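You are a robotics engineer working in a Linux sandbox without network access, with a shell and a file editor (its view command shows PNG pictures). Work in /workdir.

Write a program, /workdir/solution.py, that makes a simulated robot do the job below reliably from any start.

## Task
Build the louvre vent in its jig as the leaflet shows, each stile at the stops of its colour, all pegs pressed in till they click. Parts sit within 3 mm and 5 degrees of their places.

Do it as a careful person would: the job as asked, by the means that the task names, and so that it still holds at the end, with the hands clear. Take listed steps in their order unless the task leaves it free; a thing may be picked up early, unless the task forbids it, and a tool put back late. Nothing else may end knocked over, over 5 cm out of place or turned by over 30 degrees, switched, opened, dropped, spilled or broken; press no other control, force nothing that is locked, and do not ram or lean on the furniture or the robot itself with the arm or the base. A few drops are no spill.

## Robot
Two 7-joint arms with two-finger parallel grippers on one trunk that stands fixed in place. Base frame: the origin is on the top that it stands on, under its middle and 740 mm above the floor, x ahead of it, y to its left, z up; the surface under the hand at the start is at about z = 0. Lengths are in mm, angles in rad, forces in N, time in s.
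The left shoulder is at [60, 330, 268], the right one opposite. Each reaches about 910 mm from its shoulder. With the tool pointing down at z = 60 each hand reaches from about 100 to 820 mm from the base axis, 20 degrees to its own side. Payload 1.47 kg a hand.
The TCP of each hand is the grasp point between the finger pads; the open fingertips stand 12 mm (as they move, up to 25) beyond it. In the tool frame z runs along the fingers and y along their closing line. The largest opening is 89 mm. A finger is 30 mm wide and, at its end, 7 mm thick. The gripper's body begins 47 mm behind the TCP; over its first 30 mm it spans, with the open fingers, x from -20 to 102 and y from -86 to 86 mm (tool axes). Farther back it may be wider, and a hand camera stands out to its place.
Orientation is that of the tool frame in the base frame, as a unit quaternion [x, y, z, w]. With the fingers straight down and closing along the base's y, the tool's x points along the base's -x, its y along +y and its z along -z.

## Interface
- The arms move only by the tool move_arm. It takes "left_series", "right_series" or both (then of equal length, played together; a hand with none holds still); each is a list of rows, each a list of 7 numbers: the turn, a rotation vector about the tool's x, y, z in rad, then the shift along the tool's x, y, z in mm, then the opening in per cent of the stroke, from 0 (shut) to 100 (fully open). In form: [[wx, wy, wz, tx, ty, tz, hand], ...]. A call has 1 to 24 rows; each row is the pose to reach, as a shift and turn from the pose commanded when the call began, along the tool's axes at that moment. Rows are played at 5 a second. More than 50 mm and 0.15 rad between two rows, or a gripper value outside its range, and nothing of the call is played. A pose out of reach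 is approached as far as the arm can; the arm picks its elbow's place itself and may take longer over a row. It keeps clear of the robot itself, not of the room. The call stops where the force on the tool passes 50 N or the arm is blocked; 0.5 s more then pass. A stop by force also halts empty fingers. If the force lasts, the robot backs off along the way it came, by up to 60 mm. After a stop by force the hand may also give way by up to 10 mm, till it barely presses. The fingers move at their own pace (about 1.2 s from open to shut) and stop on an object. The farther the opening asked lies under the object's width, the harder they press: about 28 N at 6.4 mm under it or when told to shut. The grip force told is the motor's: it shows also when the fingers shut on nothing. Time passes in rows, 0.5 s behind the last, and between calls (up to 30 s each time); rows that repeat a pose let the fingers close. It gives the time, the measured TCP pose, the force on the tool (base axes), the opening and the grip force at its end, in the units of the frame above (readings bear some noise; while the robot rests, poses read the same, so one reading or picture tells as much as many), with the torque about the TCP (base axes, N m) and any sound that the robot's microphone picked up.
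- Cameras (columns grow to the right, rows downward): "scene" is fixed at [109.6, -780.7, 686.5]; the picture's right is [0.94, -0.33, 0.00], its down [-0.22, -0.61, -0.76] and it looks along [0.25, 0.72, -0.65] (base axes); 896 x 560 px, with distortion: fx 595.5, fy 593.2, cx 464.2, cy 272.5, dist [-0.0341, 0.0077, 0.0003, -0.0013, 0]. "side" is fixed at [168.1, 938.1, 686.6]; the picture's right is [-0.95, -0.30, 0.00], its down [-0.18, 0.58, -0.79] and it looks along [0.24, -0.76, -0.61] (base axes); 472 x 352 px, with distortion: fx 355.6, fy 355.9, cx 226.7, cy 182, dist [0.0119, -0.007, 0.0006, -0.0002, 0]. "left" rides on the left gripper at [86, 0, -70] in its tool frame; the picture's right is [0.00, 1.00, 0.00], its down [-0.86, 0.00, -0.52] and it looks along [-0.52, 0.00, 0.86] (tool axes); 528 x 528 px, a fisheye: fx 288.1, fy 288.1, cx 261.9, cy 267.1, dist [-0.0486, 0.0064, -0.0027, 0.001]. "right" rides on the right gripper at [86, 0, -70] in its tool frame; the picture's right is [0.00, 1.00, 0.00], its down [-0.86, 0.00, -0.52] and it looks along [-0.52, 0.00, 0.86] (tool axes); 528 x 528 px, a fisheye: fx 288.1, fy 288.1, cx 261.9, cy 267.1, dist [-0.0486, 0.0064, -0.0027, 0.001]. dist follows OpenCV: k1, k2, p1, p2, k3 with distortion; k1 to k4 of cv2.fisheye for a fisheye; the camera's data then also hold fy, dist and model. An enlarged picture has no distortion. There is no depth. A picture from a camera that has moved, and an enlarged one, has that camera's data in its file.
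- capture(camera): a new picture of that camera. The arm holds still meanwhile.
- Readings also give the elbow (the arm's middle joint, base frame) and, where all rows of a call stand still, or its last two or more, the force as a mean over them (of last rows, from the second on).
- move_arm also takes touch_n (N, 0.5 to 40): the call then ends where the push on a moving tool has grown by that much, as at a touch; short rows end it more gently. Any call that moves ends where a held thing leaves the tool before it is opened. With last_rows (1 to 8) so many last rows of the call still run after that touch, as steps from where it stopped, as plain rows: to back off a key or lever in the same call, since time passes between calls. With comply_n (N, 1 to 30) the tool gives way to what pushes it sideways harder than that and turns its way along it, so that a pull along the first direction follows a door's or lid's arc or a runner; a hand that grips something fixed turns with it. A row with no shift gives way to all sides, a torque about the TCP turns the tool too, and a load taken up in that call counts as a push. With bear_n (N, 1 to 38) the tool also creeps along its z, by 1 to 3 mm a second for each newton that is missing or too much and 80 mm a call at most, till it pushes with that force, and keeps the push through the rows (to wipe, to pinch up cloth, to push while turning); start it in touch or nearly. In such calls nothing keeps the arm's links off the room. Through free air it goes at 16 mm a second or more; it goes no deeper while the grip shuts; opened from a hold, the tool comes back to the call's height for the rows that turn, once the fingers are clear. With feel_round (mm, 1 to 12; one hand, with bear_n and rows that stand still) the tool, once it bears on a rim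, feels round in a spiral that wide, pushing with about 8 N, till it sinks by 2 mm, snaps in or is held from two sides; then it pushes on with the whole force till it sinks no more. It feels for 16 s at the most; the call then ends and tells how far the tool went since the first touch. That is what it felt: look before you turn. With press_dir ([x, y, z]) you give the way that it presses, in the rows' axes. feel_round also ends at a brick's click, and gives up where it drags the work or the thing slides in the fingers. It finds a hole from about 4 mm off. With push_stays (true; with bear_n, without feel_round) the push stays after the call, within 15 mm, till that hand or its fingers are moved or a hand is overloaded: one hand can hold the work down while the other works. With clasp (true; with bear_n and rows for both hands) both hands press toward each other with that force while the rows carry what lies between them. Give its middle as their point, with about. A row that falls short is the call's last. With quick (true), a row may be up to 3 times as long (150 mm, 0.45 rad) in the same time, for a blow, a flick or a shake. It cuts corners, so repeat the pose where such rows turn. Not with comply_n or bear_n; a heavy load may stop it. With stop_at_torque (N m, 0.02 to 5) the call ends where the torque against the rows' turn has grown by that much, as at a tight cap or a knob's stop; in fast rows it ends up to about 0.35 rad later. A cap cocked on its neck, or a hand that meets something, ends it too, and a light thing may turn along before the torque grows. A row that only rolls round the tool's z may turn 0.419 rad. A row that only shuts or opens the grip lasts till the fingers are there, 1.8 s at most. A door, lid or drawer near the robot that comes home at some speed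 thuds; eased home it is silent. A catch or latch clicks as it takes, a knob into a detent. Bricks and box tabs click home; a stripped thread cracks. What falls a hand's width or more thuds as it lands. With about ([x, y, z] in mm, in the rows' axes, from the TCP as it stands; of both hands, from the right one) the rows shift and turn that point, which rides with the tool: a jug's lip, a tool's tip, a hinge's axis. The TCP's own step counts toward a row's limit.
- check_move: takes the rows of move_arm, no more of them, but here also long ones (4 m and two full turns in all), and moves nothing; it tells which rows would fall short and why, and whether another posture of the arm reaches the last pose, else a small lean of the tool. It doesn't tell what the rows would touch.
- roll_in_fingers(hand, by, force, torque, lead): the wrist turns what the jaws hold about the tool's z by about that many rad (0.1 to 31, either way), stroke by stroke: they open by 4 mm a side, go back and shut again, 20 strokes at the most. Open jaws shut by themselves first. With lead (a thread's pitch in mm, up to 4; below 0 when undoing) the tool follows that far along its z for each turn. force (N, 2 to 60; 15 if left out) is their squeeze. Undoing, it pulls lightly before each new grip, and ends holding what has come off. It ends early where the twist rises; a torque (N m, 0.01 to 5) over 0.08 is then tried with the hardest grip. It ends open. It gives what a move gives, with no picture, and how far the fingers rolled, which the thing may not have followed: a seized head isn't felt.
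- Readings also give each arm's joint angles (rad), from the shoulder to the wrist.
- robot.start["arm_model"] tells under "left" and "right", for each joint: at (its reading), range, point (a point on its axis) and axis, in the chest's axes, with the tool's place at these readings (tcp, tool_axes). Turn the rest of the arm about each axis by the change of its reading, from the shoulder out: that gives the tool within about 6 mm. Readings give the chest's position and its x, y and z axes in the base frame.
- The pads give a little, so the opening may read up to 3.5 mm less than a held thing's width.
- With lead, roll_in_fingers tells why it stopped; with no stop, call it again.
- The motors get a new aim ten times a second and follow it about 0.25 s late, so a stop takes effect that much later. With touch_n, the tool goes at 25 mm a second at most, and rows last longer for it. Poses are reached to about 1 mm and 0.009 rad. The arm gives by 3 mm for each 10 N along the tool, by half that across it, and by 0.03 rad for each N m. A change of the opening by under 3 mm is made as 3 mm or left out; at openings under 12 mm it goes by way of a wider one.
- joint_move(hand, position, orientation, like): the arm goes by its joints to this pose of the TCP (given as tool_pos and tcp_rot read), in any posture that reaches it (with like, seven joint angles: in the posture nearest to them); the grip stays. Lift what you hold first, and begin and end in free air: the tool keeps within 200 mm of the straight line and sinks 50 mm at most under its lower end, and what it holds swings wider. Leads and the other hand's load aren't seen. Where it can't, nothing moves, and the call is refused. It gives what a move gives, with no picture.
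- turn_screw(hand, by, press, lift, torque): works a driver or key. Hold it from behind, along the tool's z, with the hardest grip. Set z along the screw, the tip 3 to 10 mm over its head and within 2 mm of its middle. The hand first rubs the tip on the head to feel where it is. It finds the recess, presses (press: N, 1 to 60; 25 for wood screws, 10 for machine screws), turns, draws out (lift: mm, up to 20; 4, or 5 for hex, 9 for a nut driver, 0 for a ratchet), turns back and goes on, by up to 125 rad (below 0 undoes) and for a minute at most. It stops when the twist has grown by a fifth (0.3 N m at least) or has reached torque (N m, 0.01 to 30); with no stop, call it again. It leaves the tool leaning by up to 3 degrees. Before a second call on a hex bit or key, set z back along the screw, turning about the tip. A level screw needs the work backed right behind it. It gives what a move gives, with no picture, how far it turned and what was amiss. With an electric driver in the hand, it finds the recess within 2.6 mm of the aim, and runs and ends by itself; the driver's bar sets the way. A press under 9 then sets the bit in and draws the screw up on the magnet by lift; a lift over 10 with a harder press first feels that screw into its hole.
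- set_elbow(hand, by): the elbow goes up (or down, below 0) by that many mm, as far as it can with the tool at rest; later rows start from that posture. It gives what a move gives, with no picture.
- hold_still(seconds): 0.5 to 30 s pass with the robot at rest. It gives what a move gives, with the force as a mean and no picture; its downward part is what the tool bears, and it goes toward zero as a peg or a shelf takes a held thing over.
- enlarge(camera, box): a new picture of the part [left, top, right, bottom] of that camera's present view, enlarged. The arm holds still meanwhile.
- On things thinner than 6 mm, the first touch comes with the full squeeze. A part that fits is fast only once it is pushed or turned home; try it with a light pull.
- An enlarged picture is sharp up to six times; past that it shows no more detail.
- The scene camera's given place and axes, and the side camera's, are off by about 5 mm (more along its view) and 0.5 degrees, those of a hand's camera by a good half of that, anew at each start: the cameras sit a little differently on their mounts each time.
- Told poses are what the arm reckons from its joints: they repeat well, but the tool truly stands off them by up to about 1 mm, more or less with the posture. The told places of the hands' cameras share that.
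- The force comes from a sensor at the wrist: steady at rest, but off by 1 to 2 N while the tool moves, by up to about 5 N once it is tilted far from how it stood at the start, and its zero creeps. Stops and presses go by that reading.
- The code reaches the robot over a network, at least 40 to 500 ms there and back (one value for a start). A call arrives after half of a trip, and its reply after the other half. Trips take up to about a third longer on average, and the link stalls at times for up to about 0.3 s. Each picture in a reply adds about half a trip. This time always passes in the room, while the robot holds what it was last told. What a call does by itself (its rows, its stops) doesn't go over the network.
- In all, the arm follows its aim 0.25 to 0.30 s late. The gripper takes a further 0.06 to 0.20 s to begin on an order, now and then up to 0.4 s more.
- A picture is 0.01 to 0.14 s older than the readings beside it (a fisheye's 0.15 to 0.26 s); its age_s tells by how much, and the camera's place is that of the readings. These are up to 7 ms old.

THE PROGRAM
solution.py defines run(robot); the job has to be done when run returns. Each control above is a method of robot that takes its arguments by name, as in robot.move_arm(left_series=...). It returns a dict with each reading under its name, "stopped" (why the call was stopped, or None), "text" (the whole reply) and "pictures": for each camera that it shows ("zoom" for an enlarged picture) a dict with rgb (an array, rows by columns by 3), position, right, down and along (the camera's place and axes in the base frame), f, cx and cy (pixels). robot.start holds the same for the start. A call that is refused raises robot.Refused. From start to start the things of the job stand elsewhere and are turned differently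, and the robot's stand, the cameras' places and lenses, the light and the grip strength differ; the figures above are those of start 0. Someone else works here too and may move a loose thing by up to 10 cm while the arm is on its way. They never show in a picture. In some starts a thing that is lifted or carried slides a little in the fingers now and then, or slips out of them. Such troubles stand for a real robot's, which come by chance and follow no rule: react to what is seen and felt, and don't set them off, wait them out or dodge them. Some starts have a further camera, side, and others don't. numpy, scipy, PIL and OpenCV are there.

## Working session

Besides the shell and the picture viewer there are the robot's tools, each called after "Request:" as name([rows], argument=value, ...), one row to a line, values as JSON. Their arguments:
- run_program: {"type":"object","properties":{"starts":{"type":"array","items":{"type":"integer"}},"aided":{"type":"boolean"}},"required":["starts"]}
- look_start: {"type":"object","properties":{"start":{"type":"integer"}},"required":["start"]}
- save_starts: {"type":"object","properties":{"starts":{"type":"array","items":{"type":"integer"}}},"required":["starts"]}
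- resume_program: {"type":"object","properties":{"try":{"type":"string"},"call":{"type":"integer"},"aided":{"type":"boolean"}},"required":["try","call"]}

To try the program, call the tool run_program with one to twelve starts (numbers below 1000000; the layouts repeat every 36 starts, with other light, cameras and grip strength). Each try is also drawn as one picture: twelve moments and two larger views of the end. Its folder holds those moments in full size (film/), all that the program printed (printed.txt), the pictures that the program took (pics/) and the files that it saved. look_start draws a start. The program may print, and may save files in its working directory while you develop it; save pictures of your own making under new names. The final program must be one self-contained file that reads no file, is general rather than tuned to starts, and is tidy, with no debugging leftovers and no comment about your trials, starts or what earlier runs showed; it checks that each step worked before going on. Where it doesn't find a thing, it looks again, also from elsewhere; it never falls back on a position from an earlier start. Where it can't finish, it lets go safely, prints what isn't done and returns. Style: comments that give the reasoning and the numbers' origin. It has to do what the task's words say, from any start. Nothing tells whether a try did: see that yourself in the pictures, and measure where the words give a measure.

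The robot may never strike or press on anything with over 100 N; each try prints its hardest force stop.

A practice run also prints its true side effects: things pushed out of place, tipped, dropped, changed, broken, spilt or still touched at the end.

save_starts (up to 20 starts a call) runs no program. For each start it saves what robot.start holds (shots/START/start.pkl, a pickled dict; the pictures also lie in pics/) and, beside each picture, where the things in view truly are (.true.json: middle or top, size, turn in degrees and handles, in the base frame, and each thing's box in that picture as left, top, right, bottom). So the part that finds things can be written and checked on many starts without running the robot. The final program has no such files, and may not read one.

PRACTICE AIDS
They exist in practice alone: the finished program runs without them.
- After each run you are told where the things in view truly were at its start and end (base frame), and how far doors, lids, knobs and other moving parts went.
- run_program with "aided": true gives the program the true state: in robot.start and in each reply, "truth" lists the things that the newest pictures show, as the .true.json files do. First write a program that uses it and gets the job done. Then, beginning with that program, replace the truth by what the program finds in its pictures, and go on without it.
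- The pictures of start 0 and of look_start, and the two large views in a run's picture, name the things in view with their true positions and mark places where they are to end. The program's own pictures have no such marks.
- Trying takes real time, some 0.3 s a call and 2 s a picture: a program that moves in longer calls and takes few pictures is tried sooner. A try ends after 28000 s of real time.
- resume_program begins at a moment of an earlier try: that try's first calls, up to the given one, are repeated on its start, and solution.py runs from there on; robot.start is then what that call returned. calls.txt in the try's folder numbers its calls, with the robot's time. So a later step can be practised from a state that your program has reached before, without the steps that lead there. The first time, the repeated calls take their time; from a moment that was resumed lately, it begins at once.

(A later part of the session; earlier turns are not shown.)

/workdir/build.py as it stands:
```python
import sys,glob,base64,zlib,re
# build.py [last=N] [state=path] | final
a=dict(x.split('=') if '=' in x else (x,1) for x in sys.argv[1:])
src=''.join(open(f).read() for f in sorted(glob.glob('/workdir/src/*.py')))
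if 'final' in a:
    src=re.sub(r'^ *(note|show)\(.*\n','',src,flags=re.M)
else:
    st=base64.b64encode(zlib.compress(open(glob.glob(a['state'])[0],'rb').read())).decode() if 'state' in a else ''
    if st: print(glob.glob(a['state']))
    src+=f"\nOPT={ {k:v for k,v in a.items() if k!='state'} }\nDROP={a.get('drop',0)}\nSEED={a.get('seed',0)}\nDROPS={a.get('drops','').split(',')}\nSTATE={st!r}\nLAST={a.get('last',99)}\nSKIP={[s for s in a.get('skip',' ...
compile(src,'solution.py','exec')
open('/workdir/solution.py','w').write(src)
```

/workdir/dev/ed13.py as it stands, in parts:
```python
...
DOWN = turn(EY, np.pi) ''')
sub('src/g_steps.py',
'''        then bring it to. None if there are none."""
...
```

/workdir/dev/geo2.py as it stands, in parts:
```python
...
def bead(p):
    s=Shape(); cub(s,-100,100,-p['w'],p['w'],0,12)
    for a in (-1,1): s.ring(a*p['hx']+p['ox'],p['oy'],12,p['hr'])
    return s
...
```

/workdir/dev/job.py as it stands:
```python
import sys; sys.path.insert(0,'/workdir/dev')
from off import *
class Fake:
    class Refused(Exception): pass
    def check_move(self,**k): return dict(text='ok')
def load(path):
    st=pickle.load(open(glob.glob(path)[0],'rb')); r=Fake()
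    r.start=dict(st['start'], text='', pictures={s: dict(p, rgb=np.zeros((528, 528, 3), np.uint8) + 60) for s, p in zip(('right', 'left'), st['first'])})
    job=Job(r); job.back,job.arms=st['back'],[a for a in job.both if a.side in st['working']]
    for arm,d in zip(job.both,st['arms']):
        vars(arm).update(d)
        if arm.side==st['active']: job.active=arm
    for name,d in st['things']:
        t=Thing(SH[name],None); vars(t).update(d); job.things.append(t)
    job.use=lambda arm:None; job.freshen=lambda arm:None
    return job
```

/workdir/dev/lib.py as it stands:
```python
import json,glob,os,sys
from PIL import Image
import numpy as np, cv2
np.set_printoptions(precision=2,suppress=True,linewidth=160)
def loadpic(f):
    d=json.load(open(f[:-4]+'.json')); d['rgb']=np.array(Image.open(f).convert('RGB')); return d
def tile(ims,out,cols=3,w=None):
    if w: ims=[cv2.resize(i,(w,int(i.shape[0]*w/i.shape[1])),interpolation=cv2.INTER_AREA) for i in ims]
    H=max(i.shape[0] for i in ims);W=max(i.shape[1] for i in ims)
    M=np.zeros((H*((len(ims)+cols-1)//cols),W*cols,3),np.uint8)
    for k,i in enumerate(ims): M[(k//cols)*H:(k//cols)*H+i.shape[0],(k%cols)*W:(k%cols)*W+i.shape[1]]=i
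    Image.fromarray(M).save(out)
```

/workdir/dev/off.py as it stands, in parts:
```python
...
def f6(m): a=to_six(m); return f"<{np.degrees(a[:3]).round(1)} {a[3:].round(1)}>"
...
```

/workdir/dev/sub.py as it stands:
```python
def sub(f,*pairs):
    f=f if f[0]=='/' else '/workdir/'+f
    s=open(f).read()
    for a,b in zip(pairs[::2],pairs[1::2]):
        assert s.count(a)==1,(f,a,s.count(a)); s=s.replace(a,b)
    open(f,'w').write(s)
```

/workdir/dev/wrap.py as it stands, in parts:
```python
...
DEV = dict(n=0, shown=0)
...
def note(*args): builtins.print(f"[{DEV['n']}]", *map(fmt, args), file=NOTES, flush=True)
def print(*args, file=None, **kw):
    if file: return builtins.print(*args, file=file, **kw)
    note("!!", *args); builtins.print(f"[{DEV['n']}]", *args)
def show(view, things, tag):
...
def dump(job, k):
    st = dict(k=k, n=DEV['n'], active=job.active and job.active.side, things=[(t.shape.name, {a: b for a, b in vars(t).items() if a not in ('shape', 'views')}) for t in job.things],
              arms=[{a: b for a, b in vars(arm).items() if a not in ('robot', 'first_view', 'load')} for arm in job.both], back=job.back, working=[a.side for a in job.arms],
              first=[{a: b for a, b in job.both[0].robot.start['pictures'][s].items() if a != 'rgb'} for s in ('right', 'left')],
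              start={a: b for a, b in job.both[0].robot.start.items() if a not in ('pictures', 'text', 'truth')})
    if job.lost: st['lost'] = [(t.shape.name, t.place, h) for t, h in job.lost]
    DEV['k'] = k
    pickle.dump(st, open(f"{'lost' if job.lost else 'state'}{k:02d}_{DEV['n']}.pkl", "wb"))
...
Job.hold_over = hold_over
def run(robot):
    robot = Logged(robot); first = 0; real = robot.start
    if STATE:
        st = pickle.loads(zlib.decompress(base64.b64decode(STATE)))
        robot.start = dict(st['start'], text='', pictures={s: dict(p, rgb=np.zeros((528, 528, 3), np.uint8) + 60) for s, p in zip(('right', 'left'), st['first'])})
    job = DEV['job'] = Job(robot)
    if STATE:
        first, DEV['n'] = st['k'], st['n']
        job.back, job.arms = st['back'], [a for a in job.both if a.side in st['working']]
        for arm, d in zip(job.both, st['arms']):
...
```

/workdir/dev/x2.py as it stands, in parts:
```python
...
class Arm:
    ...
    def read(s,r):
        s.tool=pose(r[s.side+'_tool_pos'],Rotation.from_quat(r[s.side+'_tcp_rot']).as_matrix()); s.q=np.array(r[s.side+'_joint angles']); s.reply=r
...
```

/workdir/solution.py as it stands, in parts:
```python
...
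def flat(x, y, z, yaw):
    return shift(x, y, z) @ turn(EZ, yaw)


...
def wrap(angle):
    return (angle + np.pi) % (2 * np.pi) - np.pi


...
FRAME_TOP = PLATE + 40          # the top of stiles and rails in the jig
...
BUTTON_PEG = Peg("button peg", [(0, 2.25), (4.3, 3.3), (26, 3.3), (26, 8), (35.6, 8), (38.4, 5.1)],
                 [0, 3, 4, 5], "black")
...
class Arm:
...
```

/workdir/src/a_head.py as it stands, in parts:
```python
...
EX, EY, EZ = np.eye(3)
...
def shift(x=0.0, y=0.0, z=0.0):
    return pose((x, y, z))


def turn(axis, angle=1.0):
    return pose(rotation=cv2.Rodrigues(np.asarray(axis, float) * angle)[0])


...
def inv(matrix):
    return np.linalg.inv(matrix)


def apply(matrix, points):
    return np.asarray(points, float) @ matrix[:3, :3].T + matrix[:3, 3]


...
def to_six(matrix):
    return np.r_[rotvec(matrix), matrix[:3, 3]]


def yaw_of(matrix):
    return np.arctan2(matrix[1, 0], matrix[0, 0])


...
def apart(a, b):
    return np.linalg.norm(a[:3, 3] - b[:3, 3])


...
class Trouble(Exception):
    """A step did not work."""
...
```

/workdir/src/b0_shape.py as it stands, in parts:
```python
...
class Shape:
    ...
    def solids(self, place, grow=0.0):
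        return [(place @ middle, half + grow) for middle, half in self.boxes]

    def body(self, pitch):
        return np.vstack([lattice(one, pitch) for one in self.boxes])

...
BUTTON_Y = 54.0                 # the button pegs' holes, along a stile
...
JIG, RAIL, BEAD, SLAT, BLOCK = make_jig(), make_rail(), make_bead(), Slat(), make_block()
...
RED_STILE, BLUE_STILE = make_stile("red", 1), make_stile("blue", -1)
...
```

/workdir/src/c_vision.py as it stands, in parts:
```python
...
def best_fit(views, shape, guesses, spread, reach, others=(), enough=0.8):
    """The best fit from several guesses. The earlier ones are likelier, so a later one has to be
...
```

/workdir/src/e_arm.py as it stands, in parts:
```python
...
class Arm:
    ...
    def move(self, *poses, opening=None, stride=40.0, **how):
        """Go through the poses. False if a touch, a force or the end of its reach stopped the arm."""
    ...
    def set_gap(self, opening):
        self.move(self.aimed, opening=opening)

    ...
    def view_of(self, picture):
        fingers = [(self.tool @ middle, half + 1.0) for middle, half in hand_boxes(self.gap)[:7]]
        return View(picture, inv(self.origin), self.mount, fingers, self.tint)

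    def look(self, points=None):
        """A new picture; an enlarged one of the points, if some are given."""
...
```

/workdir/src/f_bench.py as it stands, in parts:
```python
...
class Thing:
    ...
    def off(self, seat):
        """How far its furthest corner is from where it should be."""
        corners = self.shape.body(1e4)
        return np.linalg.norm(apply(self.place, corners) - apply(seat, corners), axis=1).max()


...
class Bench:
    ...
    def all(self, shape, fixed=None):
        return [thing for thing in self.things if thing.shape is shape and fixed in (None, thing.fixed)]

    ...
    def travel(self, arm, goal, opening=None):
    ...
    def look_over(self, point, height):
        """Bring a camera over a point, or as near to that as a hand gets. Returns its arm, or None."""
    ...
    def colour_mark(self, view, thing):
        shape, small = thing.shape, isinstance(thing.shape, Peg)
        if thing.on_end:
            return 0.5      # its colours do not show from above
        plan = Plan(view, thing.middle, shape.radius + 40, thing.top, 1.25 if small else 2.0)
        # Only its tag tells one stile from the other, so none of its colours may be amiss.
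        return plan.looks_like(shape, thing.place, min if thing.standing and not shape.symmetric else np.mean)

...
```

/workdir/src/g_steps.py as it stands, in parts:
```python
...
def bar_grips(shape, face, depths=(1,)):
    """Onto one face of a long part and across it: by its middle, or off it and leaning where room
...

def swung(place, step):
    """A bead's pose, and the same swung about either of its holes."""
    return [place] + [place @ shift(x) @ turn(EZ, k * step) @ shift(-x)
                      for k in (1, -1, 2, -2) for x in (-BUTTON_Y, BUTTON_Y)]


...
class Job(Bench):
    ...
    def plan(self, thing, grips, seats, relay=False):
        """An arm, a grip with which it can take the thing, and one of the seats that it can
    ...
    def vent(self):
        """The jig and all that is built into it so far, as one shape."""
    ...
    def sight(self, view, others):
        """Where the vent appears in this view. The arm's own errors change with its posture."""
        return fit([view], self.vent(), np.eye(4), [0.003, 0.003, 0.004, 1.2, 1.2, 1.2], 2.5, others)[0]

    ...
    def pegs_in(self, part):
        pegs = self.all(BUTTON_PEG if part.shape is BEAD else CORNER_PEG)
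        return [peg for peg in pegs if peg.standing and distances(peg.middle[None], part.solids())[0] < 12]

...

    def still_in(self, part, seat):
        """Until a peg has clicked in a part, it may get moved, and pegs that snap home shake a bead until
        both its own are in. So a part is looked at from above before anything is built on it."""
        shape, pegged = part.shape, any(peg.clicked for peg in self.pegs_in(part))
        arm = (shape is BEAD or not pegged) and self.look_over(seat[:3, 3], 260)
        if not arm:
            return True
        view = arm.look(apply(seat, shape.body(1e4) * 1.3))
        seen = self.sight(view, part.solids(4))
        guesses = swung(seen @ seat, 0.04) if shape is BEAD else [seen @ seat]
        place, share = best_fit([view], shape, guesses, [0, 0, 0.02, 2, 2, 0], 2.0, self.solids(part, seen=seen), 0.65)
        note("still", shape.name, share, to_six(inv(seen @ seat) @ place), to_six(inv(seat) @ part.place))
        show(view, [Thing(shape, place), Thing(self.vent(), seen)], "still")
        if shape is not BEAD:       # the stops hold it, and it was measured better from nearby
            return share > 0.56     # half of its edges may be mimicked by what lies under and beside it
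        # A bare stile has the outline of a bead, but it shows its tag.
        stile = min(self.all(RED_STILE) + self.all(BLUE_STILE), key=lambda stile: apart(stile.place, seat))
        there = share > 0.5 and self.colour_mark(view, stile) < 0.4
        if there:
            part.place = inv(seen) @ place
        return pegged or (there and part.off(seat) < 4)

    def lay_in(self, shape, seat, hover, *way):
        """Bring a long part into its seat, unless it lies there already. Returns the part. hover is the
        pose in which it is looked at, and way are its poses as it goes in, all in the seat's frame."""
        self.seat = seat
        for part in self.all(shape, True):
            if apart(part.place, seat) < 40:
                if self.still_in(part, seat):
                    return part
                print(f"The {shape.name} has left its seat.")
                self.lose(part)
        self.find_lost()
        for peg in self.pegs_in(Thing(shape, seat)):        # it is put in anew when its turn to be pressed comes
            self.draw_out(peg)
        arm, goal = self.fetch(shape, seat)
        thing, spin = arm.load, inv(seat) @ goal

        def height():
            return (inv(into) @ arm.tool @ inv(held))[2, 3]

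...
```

```bash
cd /workdir && cat src/e_arm.py; cat src/a_head.py
```

```text
# ---------------------------------------------------------------------------------------------
# One arm. It takes and gives poses in the jig's frame, once it has been told where that is.
# ---------------------------------------------------------------------------------------------

class Arm:
    WRIST = 220.0       # the wrist lies about this far behind the TCP
    GIVE = np.array([0.15, 0.15, 0.3])      # mm for each newton, along the tool's axes

    def __init__(self, robot, side):
        self.robot, self.side = robot, side
        self.origin, self.mount = np.eye(4), np.eye(4)
        self.clicks = 0
        self.read(robot.start)
        self.aim, self.trust, self.opening = self.told, 1, self.gap
        chest = pose(robot.start["chest position"], np.array(robot.start["chest axes"]).T)
        model = robot.start["arm_model"][side]
        self.told_shoulder = apply(chest, model["point"][1])
        self.told_neighbour = apply(chest, robot.start["arm_model"]["left" if side == "right" else "right"]["point"][1])
        self.sense = float(np.sign(model["axis"][0][2]))        # one arm is the other's mirror image
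        picture = robot.start["pictures"][side]
        self.tint = bench_tint(picture["rgb"])
        self.first_view = self.view_of(picture)
        self.camera = inv(self.told) @ self.first_view.told
        self.load = self.grip = None        # the thing in the fingers, and the tool's pose in it
        self.width = 0.0                    # what the opening read when it was gripped
        self.taken_from = None

    def read(self, reply):
        def reading(name):
            return np.array(reply[f"{self.side}_{name}"], float)

        self.told = pose(reading("tool_pos"), Rotation.from_quat(reading("tcp_rot")).as_matrix())
        self.force, self.gap, self.elbow = reading("force"), float(reading("finger_gap")), reading("elbow")
        self.joints, self.clock = reading("joint angles"), reply["clock"]
        self.stopped, self.fell_short = reply["stopped"], "out of reach" in reply["text"]
        self.clicks += any(sound in str(reply.get("heard")) for sound in ("snap", "click"))

    @property
    def tool(self):
        return inv(self.origin) @ self.told

    @property
    def aimed(self):
        return inv(self.origin) @ self.aim

    @property
    def shoulder(self):
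        return apply(inv(self.origin), self.told_shoulder)

    def posture(self, tool):
        """The tool's lean, its yaw, the last joint's twist, and the wrist as seen from the shoulder.

        The last joint ends where the camera points back at the shoulder, so the yaw is counted
        on from the opposite side: a way between two such yaws never passes that end.
        """
        fingers = tool[:3, 2]
        lean = unit(np.cross(-EZ, fingers)) * np.arccos(np.clip(-fingers[2], -1, 1))
        wrist = tool[:3, 3] - self.WRIST * fingers - self.shoulder
        outward = np.arctan2(wrist[1], wrist[0]) - np.pi
        twist = wrap(yaw_of(turn(-lean) @ tool @ DOWN) - outward)
        return lean, outward + twist, twist, wrist

    def cramp(self, tool):
        """By how many mm a pose lies too near the shoulder; below 0 if it does not.

        check_move finds an upright tool in reach from about 190 mm off the shoulder. But once the
        wrist's bending joint (by the arm's model, 247 mm behind the TCP and 76 mm aside) is within
        168 mm of it, the elbow is bent to its end and swings far out. An arm that stands well to
        the jig's right has furniture there.
        """
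        fingers = tool[:3, 2]
        behind = tool[:3, 3] - 247 * fingers - self.shoulder
        joint = behind - 76 * unit(behind - fingers * (fingers @ behind))
        folded = 168 - np.linalg.norm(np.maximum(joint, (-np.inf, -np.inf, 0)))
        return max(172 - np.hypot(*self.posture(tool)[3][:2]), folded if self.hemmed else -np.inf)

    @property
    def hemmed(self):
        return self.shoulder[1] < -200

    def strain(self, tool):
        """How awkward a pose is: 0 in the middle of the arm's ranges, infinite well outside."""
        _, _, twist, wrist = self.posture(tool)
        cramp, far = self.cramp(tool), np.linalg.norm(wrist)
        spot = apply(self.origin, wrist + self.shoulder)[:2]
        near = min(np.linalg.norm(spot - self.told_neighbour[:2]), np.linalg.norm(spot) + 70)
        # check_move finds an upright tool in reach up to about 710 mm off the shoulder. It keeps
        # the wrist some 200 mm from the other shoulder, and 130 from the pole between them.
        if cramp > 0 or far > 745 or abs(twist) > 2.9 or near < 200:
            return np.inf
        return (max(0, 78 + cramp) / 30 + max(0, 38 + cramp) / 10 + max(0, far - 520) / 50
                + max(0, abs(twist) - 2) * 3 + abs(twist) / 10 + max(0, 290 - near) / 20
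                + max(0, tool[:3, 2] @ self.outward(tool) - 0.15) * 3)

    def outward(self, tool):
        return unit((tool[:3, 3] - self.shoulder) * (1, 1, 0))

    def drawn_in(self, tool):
        """The pose with the fingers no longer leaning away from the shoulder. Leaning that way they
        line up with the forearm, and a tool that is led round that line ends with its wrist flipped."""
        outward = self.outward(tool)
        angle = max(0, np.arctan2(tool[:3, 2] @ outward, -tool[2, 2]))
        drawn = pose(tool[:3, 3]) @ turn(np.cross(EZ, outward), angle) @ pose(rotation=tool[:3, :3])
        return drawn if self.strain(drawn) < np.inf else tool

    def blend(self, start, end, part):
        """The pose that part of the way (0 to 1) from start to end."""
        (lean0, yaw0), (lean1, yaw1) = self.posture(start)[:2], self.posture(end)[:2]
        return (pose(start[:3, 3] + part * (end[:3, 3] - start[:3, 3])) @ turn(lean0 + part * (lean1 - lean0))
                @ turn(EZ, yaw0 + part * (yaw1 - yaw0)) @ DOWN)

    def between(self, poses, stride, swing):
        """Poses from the first to the last, by way of the others, at most stride mm and swing rad apart."""
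        path = []
        for start, end in zip(poses, poses[1:]):
            (lean0, yaw0), (lean1, yaw1) = self.posture(start)[:2], self.posture(end)[:2]
            angle = np.hypot(np.linalg.norm(lean1 - lean0) * 1.3, yaw1 - yaw0)
            count = int(np.ceil(max(apart(start, end) / stride, angle / swing, 1)))
            path += [self.blend(start, end, (k + 1) / count) for k in range(count)]
        return path

    def rows(self, path):
        rows, last = [], np.zeros(3)
        for tool in path:
            spin, way = np.split(to_six(inv(self.aimed) @ tool), 2)
            # Past half a turn a rotation vector flips, and the arm would read that as turning back.
            last = min(spin, spin - 2 * np.pi * unit(spin), key=lambda vector: np.linalg.norm(vector - last))
            rows.append([*last.tolist(), *way.tolist(), min(100.0, self.opening / FULL_GAP * 100)])
        return {self.side + "_series": rows}

    def detour(self, start, end):
        """Half way between two poses, but 380 mm from the shoulder: clear of the arm's own foot."""
        hub = self.blend(start, end, 0.5)
        out = hub[:2, 3] - self.shoulder[:2]
        return shift(*(380 * unit(out) - out)) @ hub

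    def can_follow(self, poses):
        path = self.between([self.aimed, *poses], 2000, 1.2)
        try:
            return "fall short" not in self.robot.check_move(**self.rows(path))["text"]
        except self.robot.Refused:
            return False

    def reaches(self, poses):
        """Whether the arm gets to the first pose, straight or round about, and on through the others."""
        return self.can_follow(poses) or self.can_follow([self.detour(self.aimed, poses[0]), *poses])

    def move(self, *poses, opening=None, stride=40.0, **how):
        """Go through the poses. False if a touch, a force or the end of its reach stopped the arm."""
        self.opening = self.opening if opening is None else float(opening)
        path = self.between([self.aimed, *poses], stride, 0.12)
        for first in range(0, len(path), 24):
            part = path[first:first + 24]
            self.read(self.robot.move_arm(**self.rows(part), **how))
            # Rows count from the last aim, which is not told. It is known as long as moves run
            # to their end; after a stop it is guessed from the pose and the force. Each pose
            # reached in free air then refines it: their mean evens out the joints' coarse steps.
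            self.aim = self.origin @ part[-1]
            if self.stopped or "bear_n" in how:
                self.aim, self.trust = self.told @ shift(*(-self.GIVE * (self.force @ self.told[:3, :3]))), 0
            elif self.fell_short or (apart(self.aim, self.told) > 4 and np.linalg.norm(self.force) < 6):
                self.fell_short |= apart(self.aim, self.told) > 8
                self.aim, self.trust = self.told, 0
            elif np.linalg.norm(self.force) < 3 and not how:
                self.trust = min(self.trust + 1, 6)
                self.aim = self.aim @ from_six(to_six(inv(self.aim) @ self.told) / self.trust)
            if self.load and self.gap < self.width - 3:
                raise Gone(f"the {self.load.shape.name} slipped out of the fingers")
            if self.stopped or self.fell_short:
                return False
        return True

    def set_gap(self, opening):
        self.move(self.aimed, opening=opening)

    def raise_elbow(self):
        """Turns of the tool drag the elbow aside and down, until joints come to their ends."""
        wrist = apply(self.told, (0, 0, -self.WRIST)) - self.told_shoulder
        elbow = self.elbow - self.told_shoulder
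        aside = unit(np.cross(EZ, wrist)) @ unit(elbow - unit(wrist) * (unit(wrist) @ elbow))
        if abs(aside) > (0.25 if self.hemmed else 0.35):
            self.read(self.robot.set_elbow(hand=self.side, by=250))

    def sweep(self, *poses, opening=None):
        """A long move. A swinging arm leaves its elbow behind, where it may meet the room, so
        the elbow is raised each time the wrist has gone about half a radian round the shoulder,
        and every few rows where room is short."""
        path, part = self.between([self.aimed, *poses], 40, 0.12), []
        for tool in path:
            part.append(tool)
            start, end = self.posture(self.aimed)[3][:2], self.posture(tool)[3][:2]
            swung = np.linalg.norm(end - start) > 0.45 * np.linalg.norm(start)
            if tool is path[-1] or swung or (self.hemmed and len(part) >= (4 if self.cramp(tool) > -60 else 8)):
                before = self.aimed
                if not self.move(*part, opening=opening):
                    if self.stopped:
                        trouble = Trouble(f"the {self.side} hand was stopped on its way: {self.stopped}")
                        self.move(before)
                        self.raise_elbow()
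                        raise trouble
                    return
                self.raise_elbow()
                part = []

    @property
    def wound(self):
        """The shoulder has swung round, the upper arm has rolled over, the wrist has flipped, or the
        last joint is a turn off its reckoned twist. The joints then work near their ends."""
        return (abs(self.joints[0]) > 2.4 or abs(self.joints[2]) > 2 or abs(self.joints[4]) > 1.6
                or self.joints[5] < 0 or abs(self.joints[6] + self.sense * self.posture(self.tool)[2]) > 2.2)

    def roll_back(self):
        """Turn the last joint off its end. There, the tool's pose does not tell which of its ends that is."""
        beyond = self.joints[6] - np.clip(self.joints[6], -2, 2)
        if beyond:
            path = [self.aimed @ turn(EZ, -self.sense * beyond * part) for part in np.linspace(0.125, 1, 8)]
            self.read(self.robot.move_arm(**self.rows(path)))
            self.aim, self.trust = self.told, 0

    def unwind(self, tool, count=7):
        """Go to a pose in free air by the joints, and bring the first count of them to the middle of
        their ranges. The robot refuses that to a hand that holds something."""
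        (_, _, twist, wrist), told = self.posture(tool), self.origin @ tool
        middles = [self.sense * np.arctan2(wrist[1], wrist[0]), 0, 0, 2.0, 0, 1.5, -self.sense * twist]
        self.read(self.robot.joint_move(hand=self.side, position=told[:3, 3].tolist(),
                                        orientation=Rotation.from_matrix(told[:3, :3]).as_quat().tolist(),
                                        like=np.r_[middles[:count], self.joints[count:]].tolist()))
        self.aim, self.trust = self.told, 0

    def view_of(self, picture):
        fingers = [(self.tool @ middle, half + 1.0) for middle, half in hand_boxes(self.gap)[:7]]
        return View(picture, inv(self.origin), self.mount, fingers, self.tint)

    def look(self, points=None):
        """A new picture; an enlarged one of the points, if some are given."""
        if points is None:
            return self.view_of(self.robot.capture(camera=self.side)["pictures"][self.side])
        pixels = self.first_view.project(apply(inv(self.tool @ self.camera), points))
        width = self.first_view.rgb.shape[1]
        half = np.clip(np.ptp(pixels, axis=0).max() / 2 + 15, width / 12, width / 3)
        middle = np.clip((pixels.min(0) + pixels.max(0)) / 2, half + 1, width - half - 1)
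        frame = np.round(np.r_[middle - half, middle + half]).astype(int).tolist()
        return self.view_of(self.robot.enlarge(camera=self.side, box=frame)["pictures"]["zoom"])

"""Builds the louvre vent in its jig."""
import contextlib
import functools
import itertools
from collections import Counter, namedtuple

import cv2
import numpy as np
from scipy import ndimage, optimize
from scipy.spatial.transform import Rotation

# ---------------------------------------------------------------------------------------------
# Poses: 4 x 4 matrices in mm, in the base frame unless said otherwise
# ---------------------------------------------------------------------------------------------

EX, EY, EZ = np.eye(3)


def pose(position=(0, 0, 0), rotation=np.eye(3)):
    matrix = np.eye(4)
    matrix[:3, :3] = rotation
    matrix[:3, 3] = position
    return matrix


def shift(x=0.0, y=0.0, z=0.0):
    return pose((x, y, z))


def turn(axis, angle=1.0):
    return pose(rotation=cv2.Rodrigues(np.asarray(axis, float) * angle)[0])


def flat(x, y, z, yaw):
    return shift(x, y, z) @ turn(EZ, yaw)


def inv(matrix):
    return np.linalg.inv(matrix)


def apply(matrix, points):
    return np.asarray(points, float) @ matrix[:3, :3].T + matrix[:3, 3]


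def rotvec(matrix):
    return Rotation.from_matrix(matrix[:3, :3]).as_rotvec()


def from_six(six):
    """The pose of a rotation vector and a shift, in the order of a row of move_arm."""
    return shift(*six[3:]) @ turn(six[:3])


def to_six(matrix):
    return np.r_[rotvec(matrix), matrix[:3, 3]]


def yaw_of(matrix):
    return np.arctan2(matrix[1, 0], matrix[0, 0])


def wrap(angle):
    return (angle + np.pi) % (2 * np.pi) - np.pi


def unit(vector):
    return vector / np.maximum(np.linalg.norm(vector, axis=-1, keepdims=True), 1e-9)


def apart(a, b):
    return np.linalg.norm(a[:3, 3] - b[:3, 3])


def angle_apart(a, b):
    return np.linalg.norm(rotvec(inv(a) @ b))


def distinct(poses):
    """The poses without those that only repeat the one before."""
    return poses[:1] + [b for a, b in zip(poses, poses[1:]) if not np.allclose(a, b, atol=0.02)]


DOWN = turn(EY, np.pi)          # the tool with its fingers down and its camera toward -x
HALF_TURN = turn(EZ, np.pi)


class Trouble(Exception):
    """A step did not work."""


class Stuck(Exception):
    """There is nothing left to try."""


class Gone(Trouble):
    """A thing was moved, or it fell. That is no fault of the arm or the grip that was chosen."""
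```

```bash
cd /workdir && grep -h "still cover bead" runs/0[45]*/notes.txt | awk '{print $5}' | sort -n | awk '{a[NR]=$1} END{print NR; for(i=0;i<=20;i++) printf "%s ", a[int(1+i*(NR-1)/20)]; print ""}'; grep "still cover bead" runs/0[45]*/notes.txt | python3 -c "
import sys,re
for l in sys.stdin:
    v=[float(x) for x in re.findall(r'-?\d+\.?\d*',l[l.index('bead'):])]
    if abs(v[3])>1.0 or v[0]<0.6: print(l.strip()[:150])
" | tail -40; ls runs/053_start96 | head -50 | tr '\n' ' '; ls -d runs/0[56]*| tr '\n' ' '
```

```text
335
0.58 0.67 0.70 0.72 0.73 0.75 0.75 0.76 0.77 0.77 0.78 0.79 0.80 0.81 0.82 0.83 0.84 0.85 0.86 0.88 0.93 
runs/044_start90/notes.txt:[741] still cover bead 0.58 <[-0.  -0.  -0.3] [1.2 0.6 0. ]> <[   0.3    0.3 -179.8] [-0.  -0.4 -0.4]>
runs/051_start34/notes.txt:[807] still cover bead 0.78 <[-0.  -0.  -2.4] [ 0.2 -3.8 -0. ]> <[  0.1   0.  179.9] [0.4 0.1 0.5]>
runs/052_start15/notes.txt:[741] still cover bead 0.75 <[-0.   0.   4.4] [-0.6 -6.5 -0. ]> <[-0.  -0.3  0.4] [-1.4  0.9  0. ]>
runs/053_start95/notes.txt:[789] still cover bead 0.82 <[-0.  -0.   3.5] [ 0.4  3.7 -0. ]> <[-0.  -0.   0.1] [ 0.3  1.1 -0. ]>
runs/053_start99/notes.txt:[919] still cover bead 0.59 <[-0.   0.   0.1] [0.5 0.6 0. ]> <[-0.   0.   0.1] [0.4 0.7 0. ]>
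runs/056_start114/notes.txt:[938] still cover bead 0.82 <[-0.   0.  -2.7] [-0.4 -3.4 -0. ]> <[-0.   0.  -0.8] [-0.2 -1.9 -0. ]>
runs/056_start114/notes.txt:[955] still cover bead 0.83 <[-0.   0.  -2.7] [-0.3 -3.5 -0. ]> <[-0.   0.  -2.7] [-0.4 -3.4 -0. ]>
runs/056_start114/notes.txt:[974] still cover bead 0.84 <[-0.   0.  -2.7] [-0.3 -3.6 -0. ]> <[-0.   0.  -2.7] [-0.3 -3.5 -0. ]>
runs/056_start114/notes.txt:[993] still cover bead 0.84 <[-0.   0.  -2.7] [-0.4 -3.6 -0. ]> <[-0.   0.  -2.7] [-0.3 -3.6 -0. ]>
runs/056_start114/notes.txt:[1012] still cover bead 0.83 <[-0.   0.  -2.7] [-0.3 -3.6 -0. ]> <[-0.   0.  -2.7] [-0.4 -3.6 -0. ]>
runs/056_start114/notes.txt:[1032] still cover bead 0.75 <[-0.  -0.  -2.2] [-0.1 -3.3 -0. ]> <[-0.   0.  -2.7] [-0.3 -3.6 -0. ]>
runs/056_start114/notes.txt:[1051] still cover bead 0.83 <[-0.   0.  -2.8] [-0.2 -3.8 -0. ]> <[-0.  -0.  -2.2] [-0.1 -3.3 -0. ]>
runs/056_start114/notes.txt:[1070] still cover bead 0.83 <[-0.   0.  -2.7] [-0.4 -3.7 -0. ]> <[-0.   0.  -2.8] [-0.2 -3.8 -0. ]>
runs/056_start114/notes.txt:[1089] still cover bead 0.84 <[-0.   0.  -2.7] [-0.4 -3.6 -0. ]> <[-0.   0.  -2.7] [-0.4 -3.7 -0. ]>
runs/056_start114/notes.txt:[1108] still cover bead 0.82 <[-0.   0.  -2.8] [-0.3 -3.5 -0. ]> <[-0.   0.  -2.7] [-0.4 -3.6 -0. ]>
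runs/056_start114/notes.txt:[1125] still cover bead 0.84 <[-0.   0.  -2.8] [-0.3 -3.6 -0. ]> <[-0.   0.  -2.8] [-0.3 -3.5 -0. ]>
runs/056_start114/notes.txt:[1144] still cover bead 0.83 <[-0.   0.  -2.7] [-0.3 -3.5 -0. ]> <[-0.   0.  -2.8] [-0.3 -3.6 -0. ]>
runs/056_start114/notes.txt:[1195] still cover bead 0.76 <[-0.  -0.  -2.4] [ 0.2 -3.5 -0. ]> <[-0.   0.  -2.7] [-0.3 -3.5 -0. ]>
runs/056_start114/notes.txt:[1225] still cover bead 0.72 <[-0.  -0.  -2.8] [ 0.6 -3.8 -0. ]> <[-0.  -0.  -2.4] [ 0.2 -3.5 -0. ]>
calls.txt film.png log.txt notes.txt o0111_close.jpg o0112_close.jpg o0113_close.jpg o0114_close.jpg o0122_take.jpg o0132_fallen.jpg o0132_take.jpg o0137_take.jpg o0139_take.jpg o0144_held.jpg o0151_inspect.jpg o0157_take.jpg o0159_take.jpg o0165_held.jpg o0172_inspect.jpg o0176_still.jpg o0181_still.jpg o0187_take.jpg o0189_take.jpg o0201_held.jpg o0217_inspect.jpg o0223_take.jpg o0225_take.jpg o0236_held.jpg o0246_held.jpg o0261_inspect.jpg o0268_take.jpg o0270_take.jpg o0281_held.jpg o0291_held.jpg o0306_inspect.jpg o0313_take.jpg o0315_take.jpg o0327_held.jpg o0352_inspect.jpg o0366_take.jpg o0368_take.jpg o0380_held.jpg o0405_inspect.jpg o0411_take.jpg o0413_take.jpg o0419_held.jpg o0426_inspect.jpg o0432_take.jpg o0434_take.jpg o0442_held.jpg runs/050_start21 runs/051_start32 runs/051_start33 runs/051_start34 runs/051_start35 runs/051_start56 runs/051_start57 runs/051_start58 runs/051_start62 runs/051_start64 runs/051_start65 runs/051_start66 runs/051_start67 runs/052_start13 runs/052_start14 runs/052_start15 runs/052_start35 runs/052_start59 runs/052_start60 runs/052_start61 runs/052_start63 runs/052_start68 runs/052_start69 runs/052_start70 runs/052_start71 runs/053_start100 runs/053_start101 runs/053_start102 runs/053_start103 runs/053_start92 runs/053_start93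 runs/053_start94 runs/053_start95 runs/053_start96 runs/053_start97 runs/053_start98 runs/053_start99 runs/054_start92 runs/055_start97 runs/056_start104 runs/056_start105 runs/056_start106 runs/056_start107 runs/056_start108 runs/056_start109 runs/056_start110 runs/056_start111 runs/056_start112 runs/056_start113 runs/056_start114 runs/056_start115 runs/057_start0 runs/058_start105 runs/059_start109 runs/060_start112 runs/061_start144 runs/061_start147 runs/061_start151 runs/061_start155 runs/061_start158 runs/061_start163 runs/061_start164 runs/061_start168 runs/061_start170 runs/061_start173 runs/061_start176 runs/061_start179 runs/062_start180 runs/062_start181 runs/062_start182 runs/062_start183 runs/062_start184 runs/062_start185 runs/062_start186 runs/062_start187 runs/062_start188 runs/062_start189 runs/062_start190 runs/062_start191 
```

```bash
cd /workdir && python3 - <<'E'
import sys; sys.path.insert(0,'dev')
from sub import sub
s=open('src/g_steps.py').read()
a=s.index('    def still_in(self, part, seat):'); b=s.index('    def lay_in(self')
new='''    def still_in(self, part, seat):
        """Until a peg has clicked in a part, it may get moved, and pegs that snap home shake a bead until
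        both its own are in. So a part is looked at from above before anything is built on it."""
        shape, pins = part.shape, [peg for peg in self.pegs_in(part) if peg.clicked]
        arm = (shape is BEAD or not pins) and self.look_over(seat[:3, 3], 260)
        if not arm:
            return True
        view = arm.look(apply(seat, shape.body(1e4) * 1.3))
        seen = self.sight(view, part.solids(4))

        def best_of(guesses, enough=0.65):
            place, share = best_fit([view], shape, [seen @ guess for guess in guesses], [0, 0, 0.02, 2, 2, 0], 2.0,
                                    self.solids(part, seen=seen), enough)
            note("still", shape.name, share, to_six(inv(seen @ seat) @ place), to_six(inv(seat) @ part.place))
            show(view, [Thing(shape, place), Thing(self.vent(), seen)], "still")
            return inv(seen) @ place, share

        if shape is not BEAD:       # the stops hold it, and it was measured better from nearby
            return best_of([seat])[1] > 0.56        # half of its edges may be mimicked by what lies under and beside it
        # A bare stile has the outline of a bead, but it shows its tag.
        stile = min(self.all(RED_STILE) + self.all(BLUE_STILE), key=lambda stile: apart(stile.place, seat))
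        bare = self.colour_mark(view, stile) >= 0.4
        if not pins:
            place, share = best_of(swung(seat, 0.04))
            if share > 0.5 and not bare:
                part.place = place
            return share > 0.5 and not bare and part.off(seat) < 4
        pivot = np.copysign(BUTTON_Y, apply(inv(seat), pins[0].middle)[0])
        place, share = best_of(swung(seat, 0.04, 40, [pivot])[5 * bare:], 0.7)
        angle = yaw_of(inv(seat) @ place)
        note("swing", angle, share, bare)
        # A peg's tip can draw the bead back from 4 mm off. After a failure, the picture is not trusted alone.
        if share > 0.55 and abs(angle) < 0.035 and not self.failed:
            part.place = place
        elif not any(self.swing_back(part, seat, pivot, guess) for guess in [angle] * (share > 0.5) + [0]):
            raise Trouble("the cover bead has swung off its stile")
        return True

    def swing_back(self, bead, seat, pivot, angle):
        """Grip a bead that has swung about its one peg by about this angle, and turn it back. The fingers
        come down wide enough to catch it from 20 mm aside. False if they do not get it there."""
        bead.place, arc = seat, [seat @ swing(pivot, part * angle) for part in np.linspace(1, 0, 8)]
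        choice = self.plan(bead, [grip._replace(opening=72) for grip in bar_grips(BEAD, EZ)], arc[:1])
        if choice is None:
            return False
        arm, grip, _ = choice
        tools = [place @ grip.tool for place in arc]
        self.travel(arm, tools[0] @ shift(z=-50), grip.opening)
        back = arm.move(tools[0], stride=8, touch_n=6)
        if back:
            arm.set_gap(0)
            note("swing grip", angle, arm.gap, arm.force)
            back = grip.width - 4.5 < arm.gap < grip.width + 2 and arm.move(*tools, touch_n=20)
            note("swing end", back, to_six(inv(tools[-1]) @ arm.tool), arm.force)
            arm.set_gap(grip.width + 10)
        arm.move(arm.aimed @ shift(z=-50), stride=12)
        return back

'''
open('src/g_steps.py','w').write(s[:a]+new+s[b:])
sub('src/g_steps.py','''def swung(place, step):
    """A bead's pose, and the same swung about either of its holes."""
    return [place] + [place @ shift(x) @ turn(EZ, k * step) @ shift(-x)
                      for k in (1, -1, 2, -2) for x in (-BUTTON_Y, BUTTON_Y)]
''','''def swing(pivot, angle):
    return shift(pivot) @ turn(EZ, angle) @ shift(-pivot)


def swung(place, step, count=2, pivots=(-BUTTON_Y, BUTTON_Y)):
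    """A bead's pose, and the same swung about its holes by up to count steps, the least swung first."""
    return [place] + [place @ swing(pivot, way * k * step)
                      for k, way, pivot in itertools.product(range(1, count + 1), (1, -1), pivots)]
''')
E
grep -n "swing\b" src/*.py
```

```text
src/b0_shape.py:331:    """How far the fingertips stand beyond the TCP: they swing on 55 mm links, from 12 when open."""
src/e_arm.py:113:    def between(self, poses, stride, swing):
src/e_arm.py:114:        """Poses from the first to the last, by way of the others, at most stride mm and swing rad apart."""
src/e_arm.py:119:            count = int(np.ceil(max(apart(start, end) / stride, angle / swing, 1)))
src/f_bench.py:386:        return [place @ shift(y=aside) @ turn(EX, swing) @ inv(middle) for aside in (0, 1.3, -1.3, 2.6, -2.6)
src/f_bench.py:387:                for swing in (0, 0.08, -0.08) for place in finds] or [thing.place]
src/f_bench.py:468:            guesses = [pose(far * ray) @ top @ turn(swing) @ inv(top) @ thing.place
src/f_bench.py:469:                       for swing in [0 * along, *swings, *np.negative(swings)] for far in (0, 9, -9)]
src/g_steps.py:165:def swing(pivot, angle):
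src/g_steps.py:171:    return [place] + [place @ swing(pivot, way * k * step)
src/g_steps.py:648:        note("swing", angle, share, bare)
src/g_steps.py:659:        bead.place, arc = seat, [seat @ swing(pivot, part * angle) for part in np.linspace(1, 0, 8)]
src/g_steps.py:669:            note("swing grip", angle, arm.gap, arm.force)
src/g_steps.py:671:            note("swing end", back, to_six(inv(tools[-1]) @ arm.tool), arm.force)
src/g_steps.py:870:            swing = [far * holder.place[:3, 1] for far in (0, 1.8, -1.8, 3.6, -3.6)]
src/g_steps.py:875:            feel_for(PEG_THROUGH[shape], enough, [below + offset for offset in (swing if pinned else ring)] + ring[:1])
```

```bash
cd /workdir && python3 - <<'E'
import sys; sys.path.insert(0,'dev')
from sub import sub
sub('src/g_steps.py','def swing(pivot, angle):','def swing_about(pivot, angle):',
'place @ swing(pivot, way * k * step)','place @ swing_about(pivot, way * k * step)',
'seat @ swing(pivot, part * angle)','seat @ swing_about(pivot, part * angle)')
sub('dev/wrap.py','def run(robot):\n','''_press = Job.press_peg
def press_peg(self, shape, stile, mouth):
    _press(self, shape, stile, mouth)
    if 'swing' in OPT and shape is BUTTON_PEG:
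        bead = min(self.all(BEAD, True), key=lambda b: apart(b.place, mouth)); pins = [p for p in self.pegs_in(bead) if p.clicked]
        if len(pins) == 1:
            rng = np.random.default_rng([DEV['k'], int(abs(self.both[0].robot.start['left_tool_pos'][0]) * 10)])
            angle = rng.choice([0.09, 0.15, 0.21, 0.21, 0.35, 0.6]) * rng.choice([-1, 1])
            seat = flat(*stile.place[:2, 3], FRAME_TOP, yaw_of(stile.place)); pivot = np.copysign(BUTTON_Y, apply(inv(seat), pins[0].middle)[0])
            keep = bead.place; ok = self.swing_back(bead, seat @ swing_about(pivot, angle), pivot, -angle); bead.place = keep
            print("INJECTED swing", round(angle, 2), ok)
Job.press_peg = press_peg
_look = Arm.look
def look(self, points=None):
    view = _look(self, points)
    if sys._getframe(1).f_code.co_name == 'still_in' and DEV['k'] > 20:
        pickle.dump({a: (b.astype(np.uint8) if a == 'rgb' else b) for a, b in vars(view).items() if a != 'log'}, open(f"view{DEV['k']}_{DEV['n']}.pkl", "wb"))
    return view
import sys
Arm.look = look
def run(robot):
''')
E
python3 build.py final && python3 dev/lint.py | head -3; python3 build.py swing=1 && tail -30 solution.py | head -5; ls runs/053_start96/state2*
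```

```text
2670 lines; longest 120 over 125: 0 over 120: 0
326 # The two halves are of one piece: no edge runs between them.
880 """The pose that part of the way (0 to 1) from start to end."""
    job = DEV['job'] = Job(robot)
    if STATE:
        first, DEV['n'] = st['k'], st['n']
        job.back, job.arms = st['back'], [a for a in job.both if a.side in st['working']]
        for arm, d in zip(job.both, st['arms']):
runs/053_start96/state20_589.pkl
runs/053_start96/state21_607.pkl
runs/053_start96/state22_630.pkl
runs/053_start96/state23_654.pkl
runs/053_start96/state24_696.pkl
runs/053_start96/state25_703.pkl
runs/053_start96/state26_734.pkl
runs/053_start96/state27_741.pkl
runs/053_start96/state28_768.pkl
runs/053_start96/state29_775.pkl
```

```bash
cd /workdir && cat > /tmp/t5.py <<'E'
import sys,time; sys.path.insert(0,'/workdir/dev')
from job import *
import off
job=load('runs/053_start96/state25_*')
stile=job.all(RED_STILE)[0]; seat=flat(*stile.place[:2,3],FRAME_TOP,yaw_of(stile.place))
bead=min(job.all(BEAD,True),key=lambda b:apart(b.place,seat)); print([ (p.clicked,p.middle) for p in job.pegs_in(bead)])
for arm in job.both:
    def mv(*poses,arm=arm,**k):
        print('move',arm.side,len(poses),f6(poses[-1]),k); arm.aim=arm.told=arm.origin@poses[-1]
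        if 'opening' in k and k['opening'] is not None: arm.gap=max(k['opening'],30)
        return True
    arm.move=mv; arm.raise_elbow=lambda:None
    arm.look=lambda pts=None,arm=arm: arm.view_of(dict(job.both[0].robot.start['pictures'][arm.side]))
job.look_over=lambda *a: job.arms[0]
t=time.time(); print(job.still_in(bead,seat),time.time()-t)
for a in (0.21,-0.6,1.2): print(a,job.swing_back(bead,seat,-54,a))
E
python3 /tmp/t5.py
```

```text
[(True, array([-90.48,  53.77,  56.93]))]
still cover bead 1.8936897978295958e-11 [ 0.  0.  0. -0.  0.  0.] [-0.    0.   -0.   -0.86  1.38  0.  ]
swing 3.3607810262420533e-13 1.8936897978295958e-11 FalseTraceback (most recent call last):
  File "/tmp/t5.py", line 15, in <module>
    t=time.time(); print(job.still_in(bead,seat),time.time()-t)
                         ~~~~~~~~~~~~^^^^^^^^^^^
  File "/workdir/src/g_steps.py", line 652, in still_in
    elif not any(self.swing_back(part, seat, pivot, guess) for guess in [angle] * (share > 0.5) + [0]):
                                                                        ~~~~~~~~^~~~~~~~~~~~~~~
TypeError: can't multiply sequence by non-int of type 'numpy.bool'
```

```bash
cd /workdir && python3 - <<'E'
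import sys; sys.path.insert(0,'dev')
from sub import sub
sub('src/g_steps.py','for guess in [angle] * (share > 0.5) + [0]):','for guess in ([angle, 0] if share > 0.5 else [0])):')
E
python3 /tmp/t5.py 2>&1 | cut -c1-150; python3 build.py final && python3 dev/lint.py | head -1;  python3 build.py swing=1
```

```text
[(True, array([-90.48,  53.77,  56.93]))]
still cover bead 1.8936897978295958e-11 [ 0.  0.  0. -0.  0.  0.] [-0.    0.   -0.   -0.86  1.38  0.  ]
swing 3.3607810262420533e-13 1.8936897978295958e-11 False
move left 10 <[-127.3  127.3    0. ] [-90.3  -0.1 128.3]> {'opening': 72}
move left 1 <[-127.3  127.3    0. ] [-90.3  -0.1  78.3]> {'stride': 8, 'touch_n': 6}
move left 1 <[-127.3  127.3    0. ] [-90.3  -0.1  78.3]> {'opening': 0}
swing grip 0 30 [0.  0.1 0.2]
move left 8 <[-127.3  127.3    0. ] [-90.3  -0.1  78.3]> {'touch_n': 20}
swing end True [ 0. -0.  0. -0. -0.  0.] [0.  0.1 0.2]
move left 1 <[-127.3  127.3    0. ] [-90.3  -0.1  78.3]> {'opening': np.float64(42.0)}
move left 1 <[-127.3  127.3    0. ] [-90.3  -0.1 128.3]> {'stride': 12}
True 4.819448709487915
move left 3 <[-139.9  113.2    0. ] [-79.    1.  128.3]> {'opening': 72}
move left 1 <[-139.9  113.2    0. ] [-79.    1.   78.3]> {'stride': 8, 'touch_n': 6}
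move left 1 <[-139.9  113.2    0. ] [-79.    1.   78.3]> {'opening': 0}
swing grip 0.21 30 [0.  0.1 0.2]
move left 8 <[-127.3  127.3    0. ] [-90.3  -0.1  78.3]> {'touch_n': 20}
swing end True [ 0. -0.  0. -0. -0.  0.] [0.  0.1 0.2]
move left 1 <[-127.3  127.3    0. ] [-90.3  -0.1  78.3]> {'opening': np.float64(42.0)}
move left 1 <[-127.3  127.3    0. ] [-90.3  -0.1 128.3]> {'stride': 12}
0.21 True
move left 6 <[-84.  159.2   0. ] [-142.   -21.7  128.3]> {'opening': 72}
move left 1 <[-84.  159.2   0. ] [-142.   -21.7   78.3]> {'stride': 8, 'touch_n': 6}
move left 1 <[-84.  159.2   0. ] [-142.   -21.7   78.3]> {'opening': 0}
swing grip -0.6 30 [0.  0.1 0.2]
move left 8 <[-127.3  127.3    0. ] [-90.3 -37.6  78.3]> {'touch_n': 20}
swing end True [ 0. -0.  0.  0.  0.  0.] [0.  0.1 0.2]
move left 1 <[-127.3  127.3    0. ] [-90.3 -37.6  78.3]> {'opening': np.float64(42.0)}
move left 1 <[-127.3  127.3    0. ] [-90.3 -37.6 128.3]> {'stride': 12}
-0.6 True
move left 12 <[-176.9   33.2    0. ] [ -5.   20.7 128.3]> {'opening': 72}
move left 1 <[-176.9   33.2    0. ] [-5.  20.7 78.3]> {'stride': 8, 'touch_n': 6}
move left 1 <[-176.9   33.2    0. ] [-5.  20.7 78.3]> {'opening': 0}
swing grip 1.2 30 [0.  0.1 0.2]
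move left 8 <[-127.3  127.3    0. ] [-90.3 -37.6  78.3]> {'touch_n': 20}
swing end True [ 0. -0.  0.  0.  0.  0.] [0.  0.1 0.2]
move left 1 <[-127.3  127.3    0. ] [-90.3 -37.6  78.3]> {'opening': np.float64(42.0)}
move left 1 <[-127.3  127.3    0. ] [-90.3 -37.6 128.3]> {'stride': 12}
1.2 True
2670 lines; longest 120 over 125: 0 over 120: 0
```

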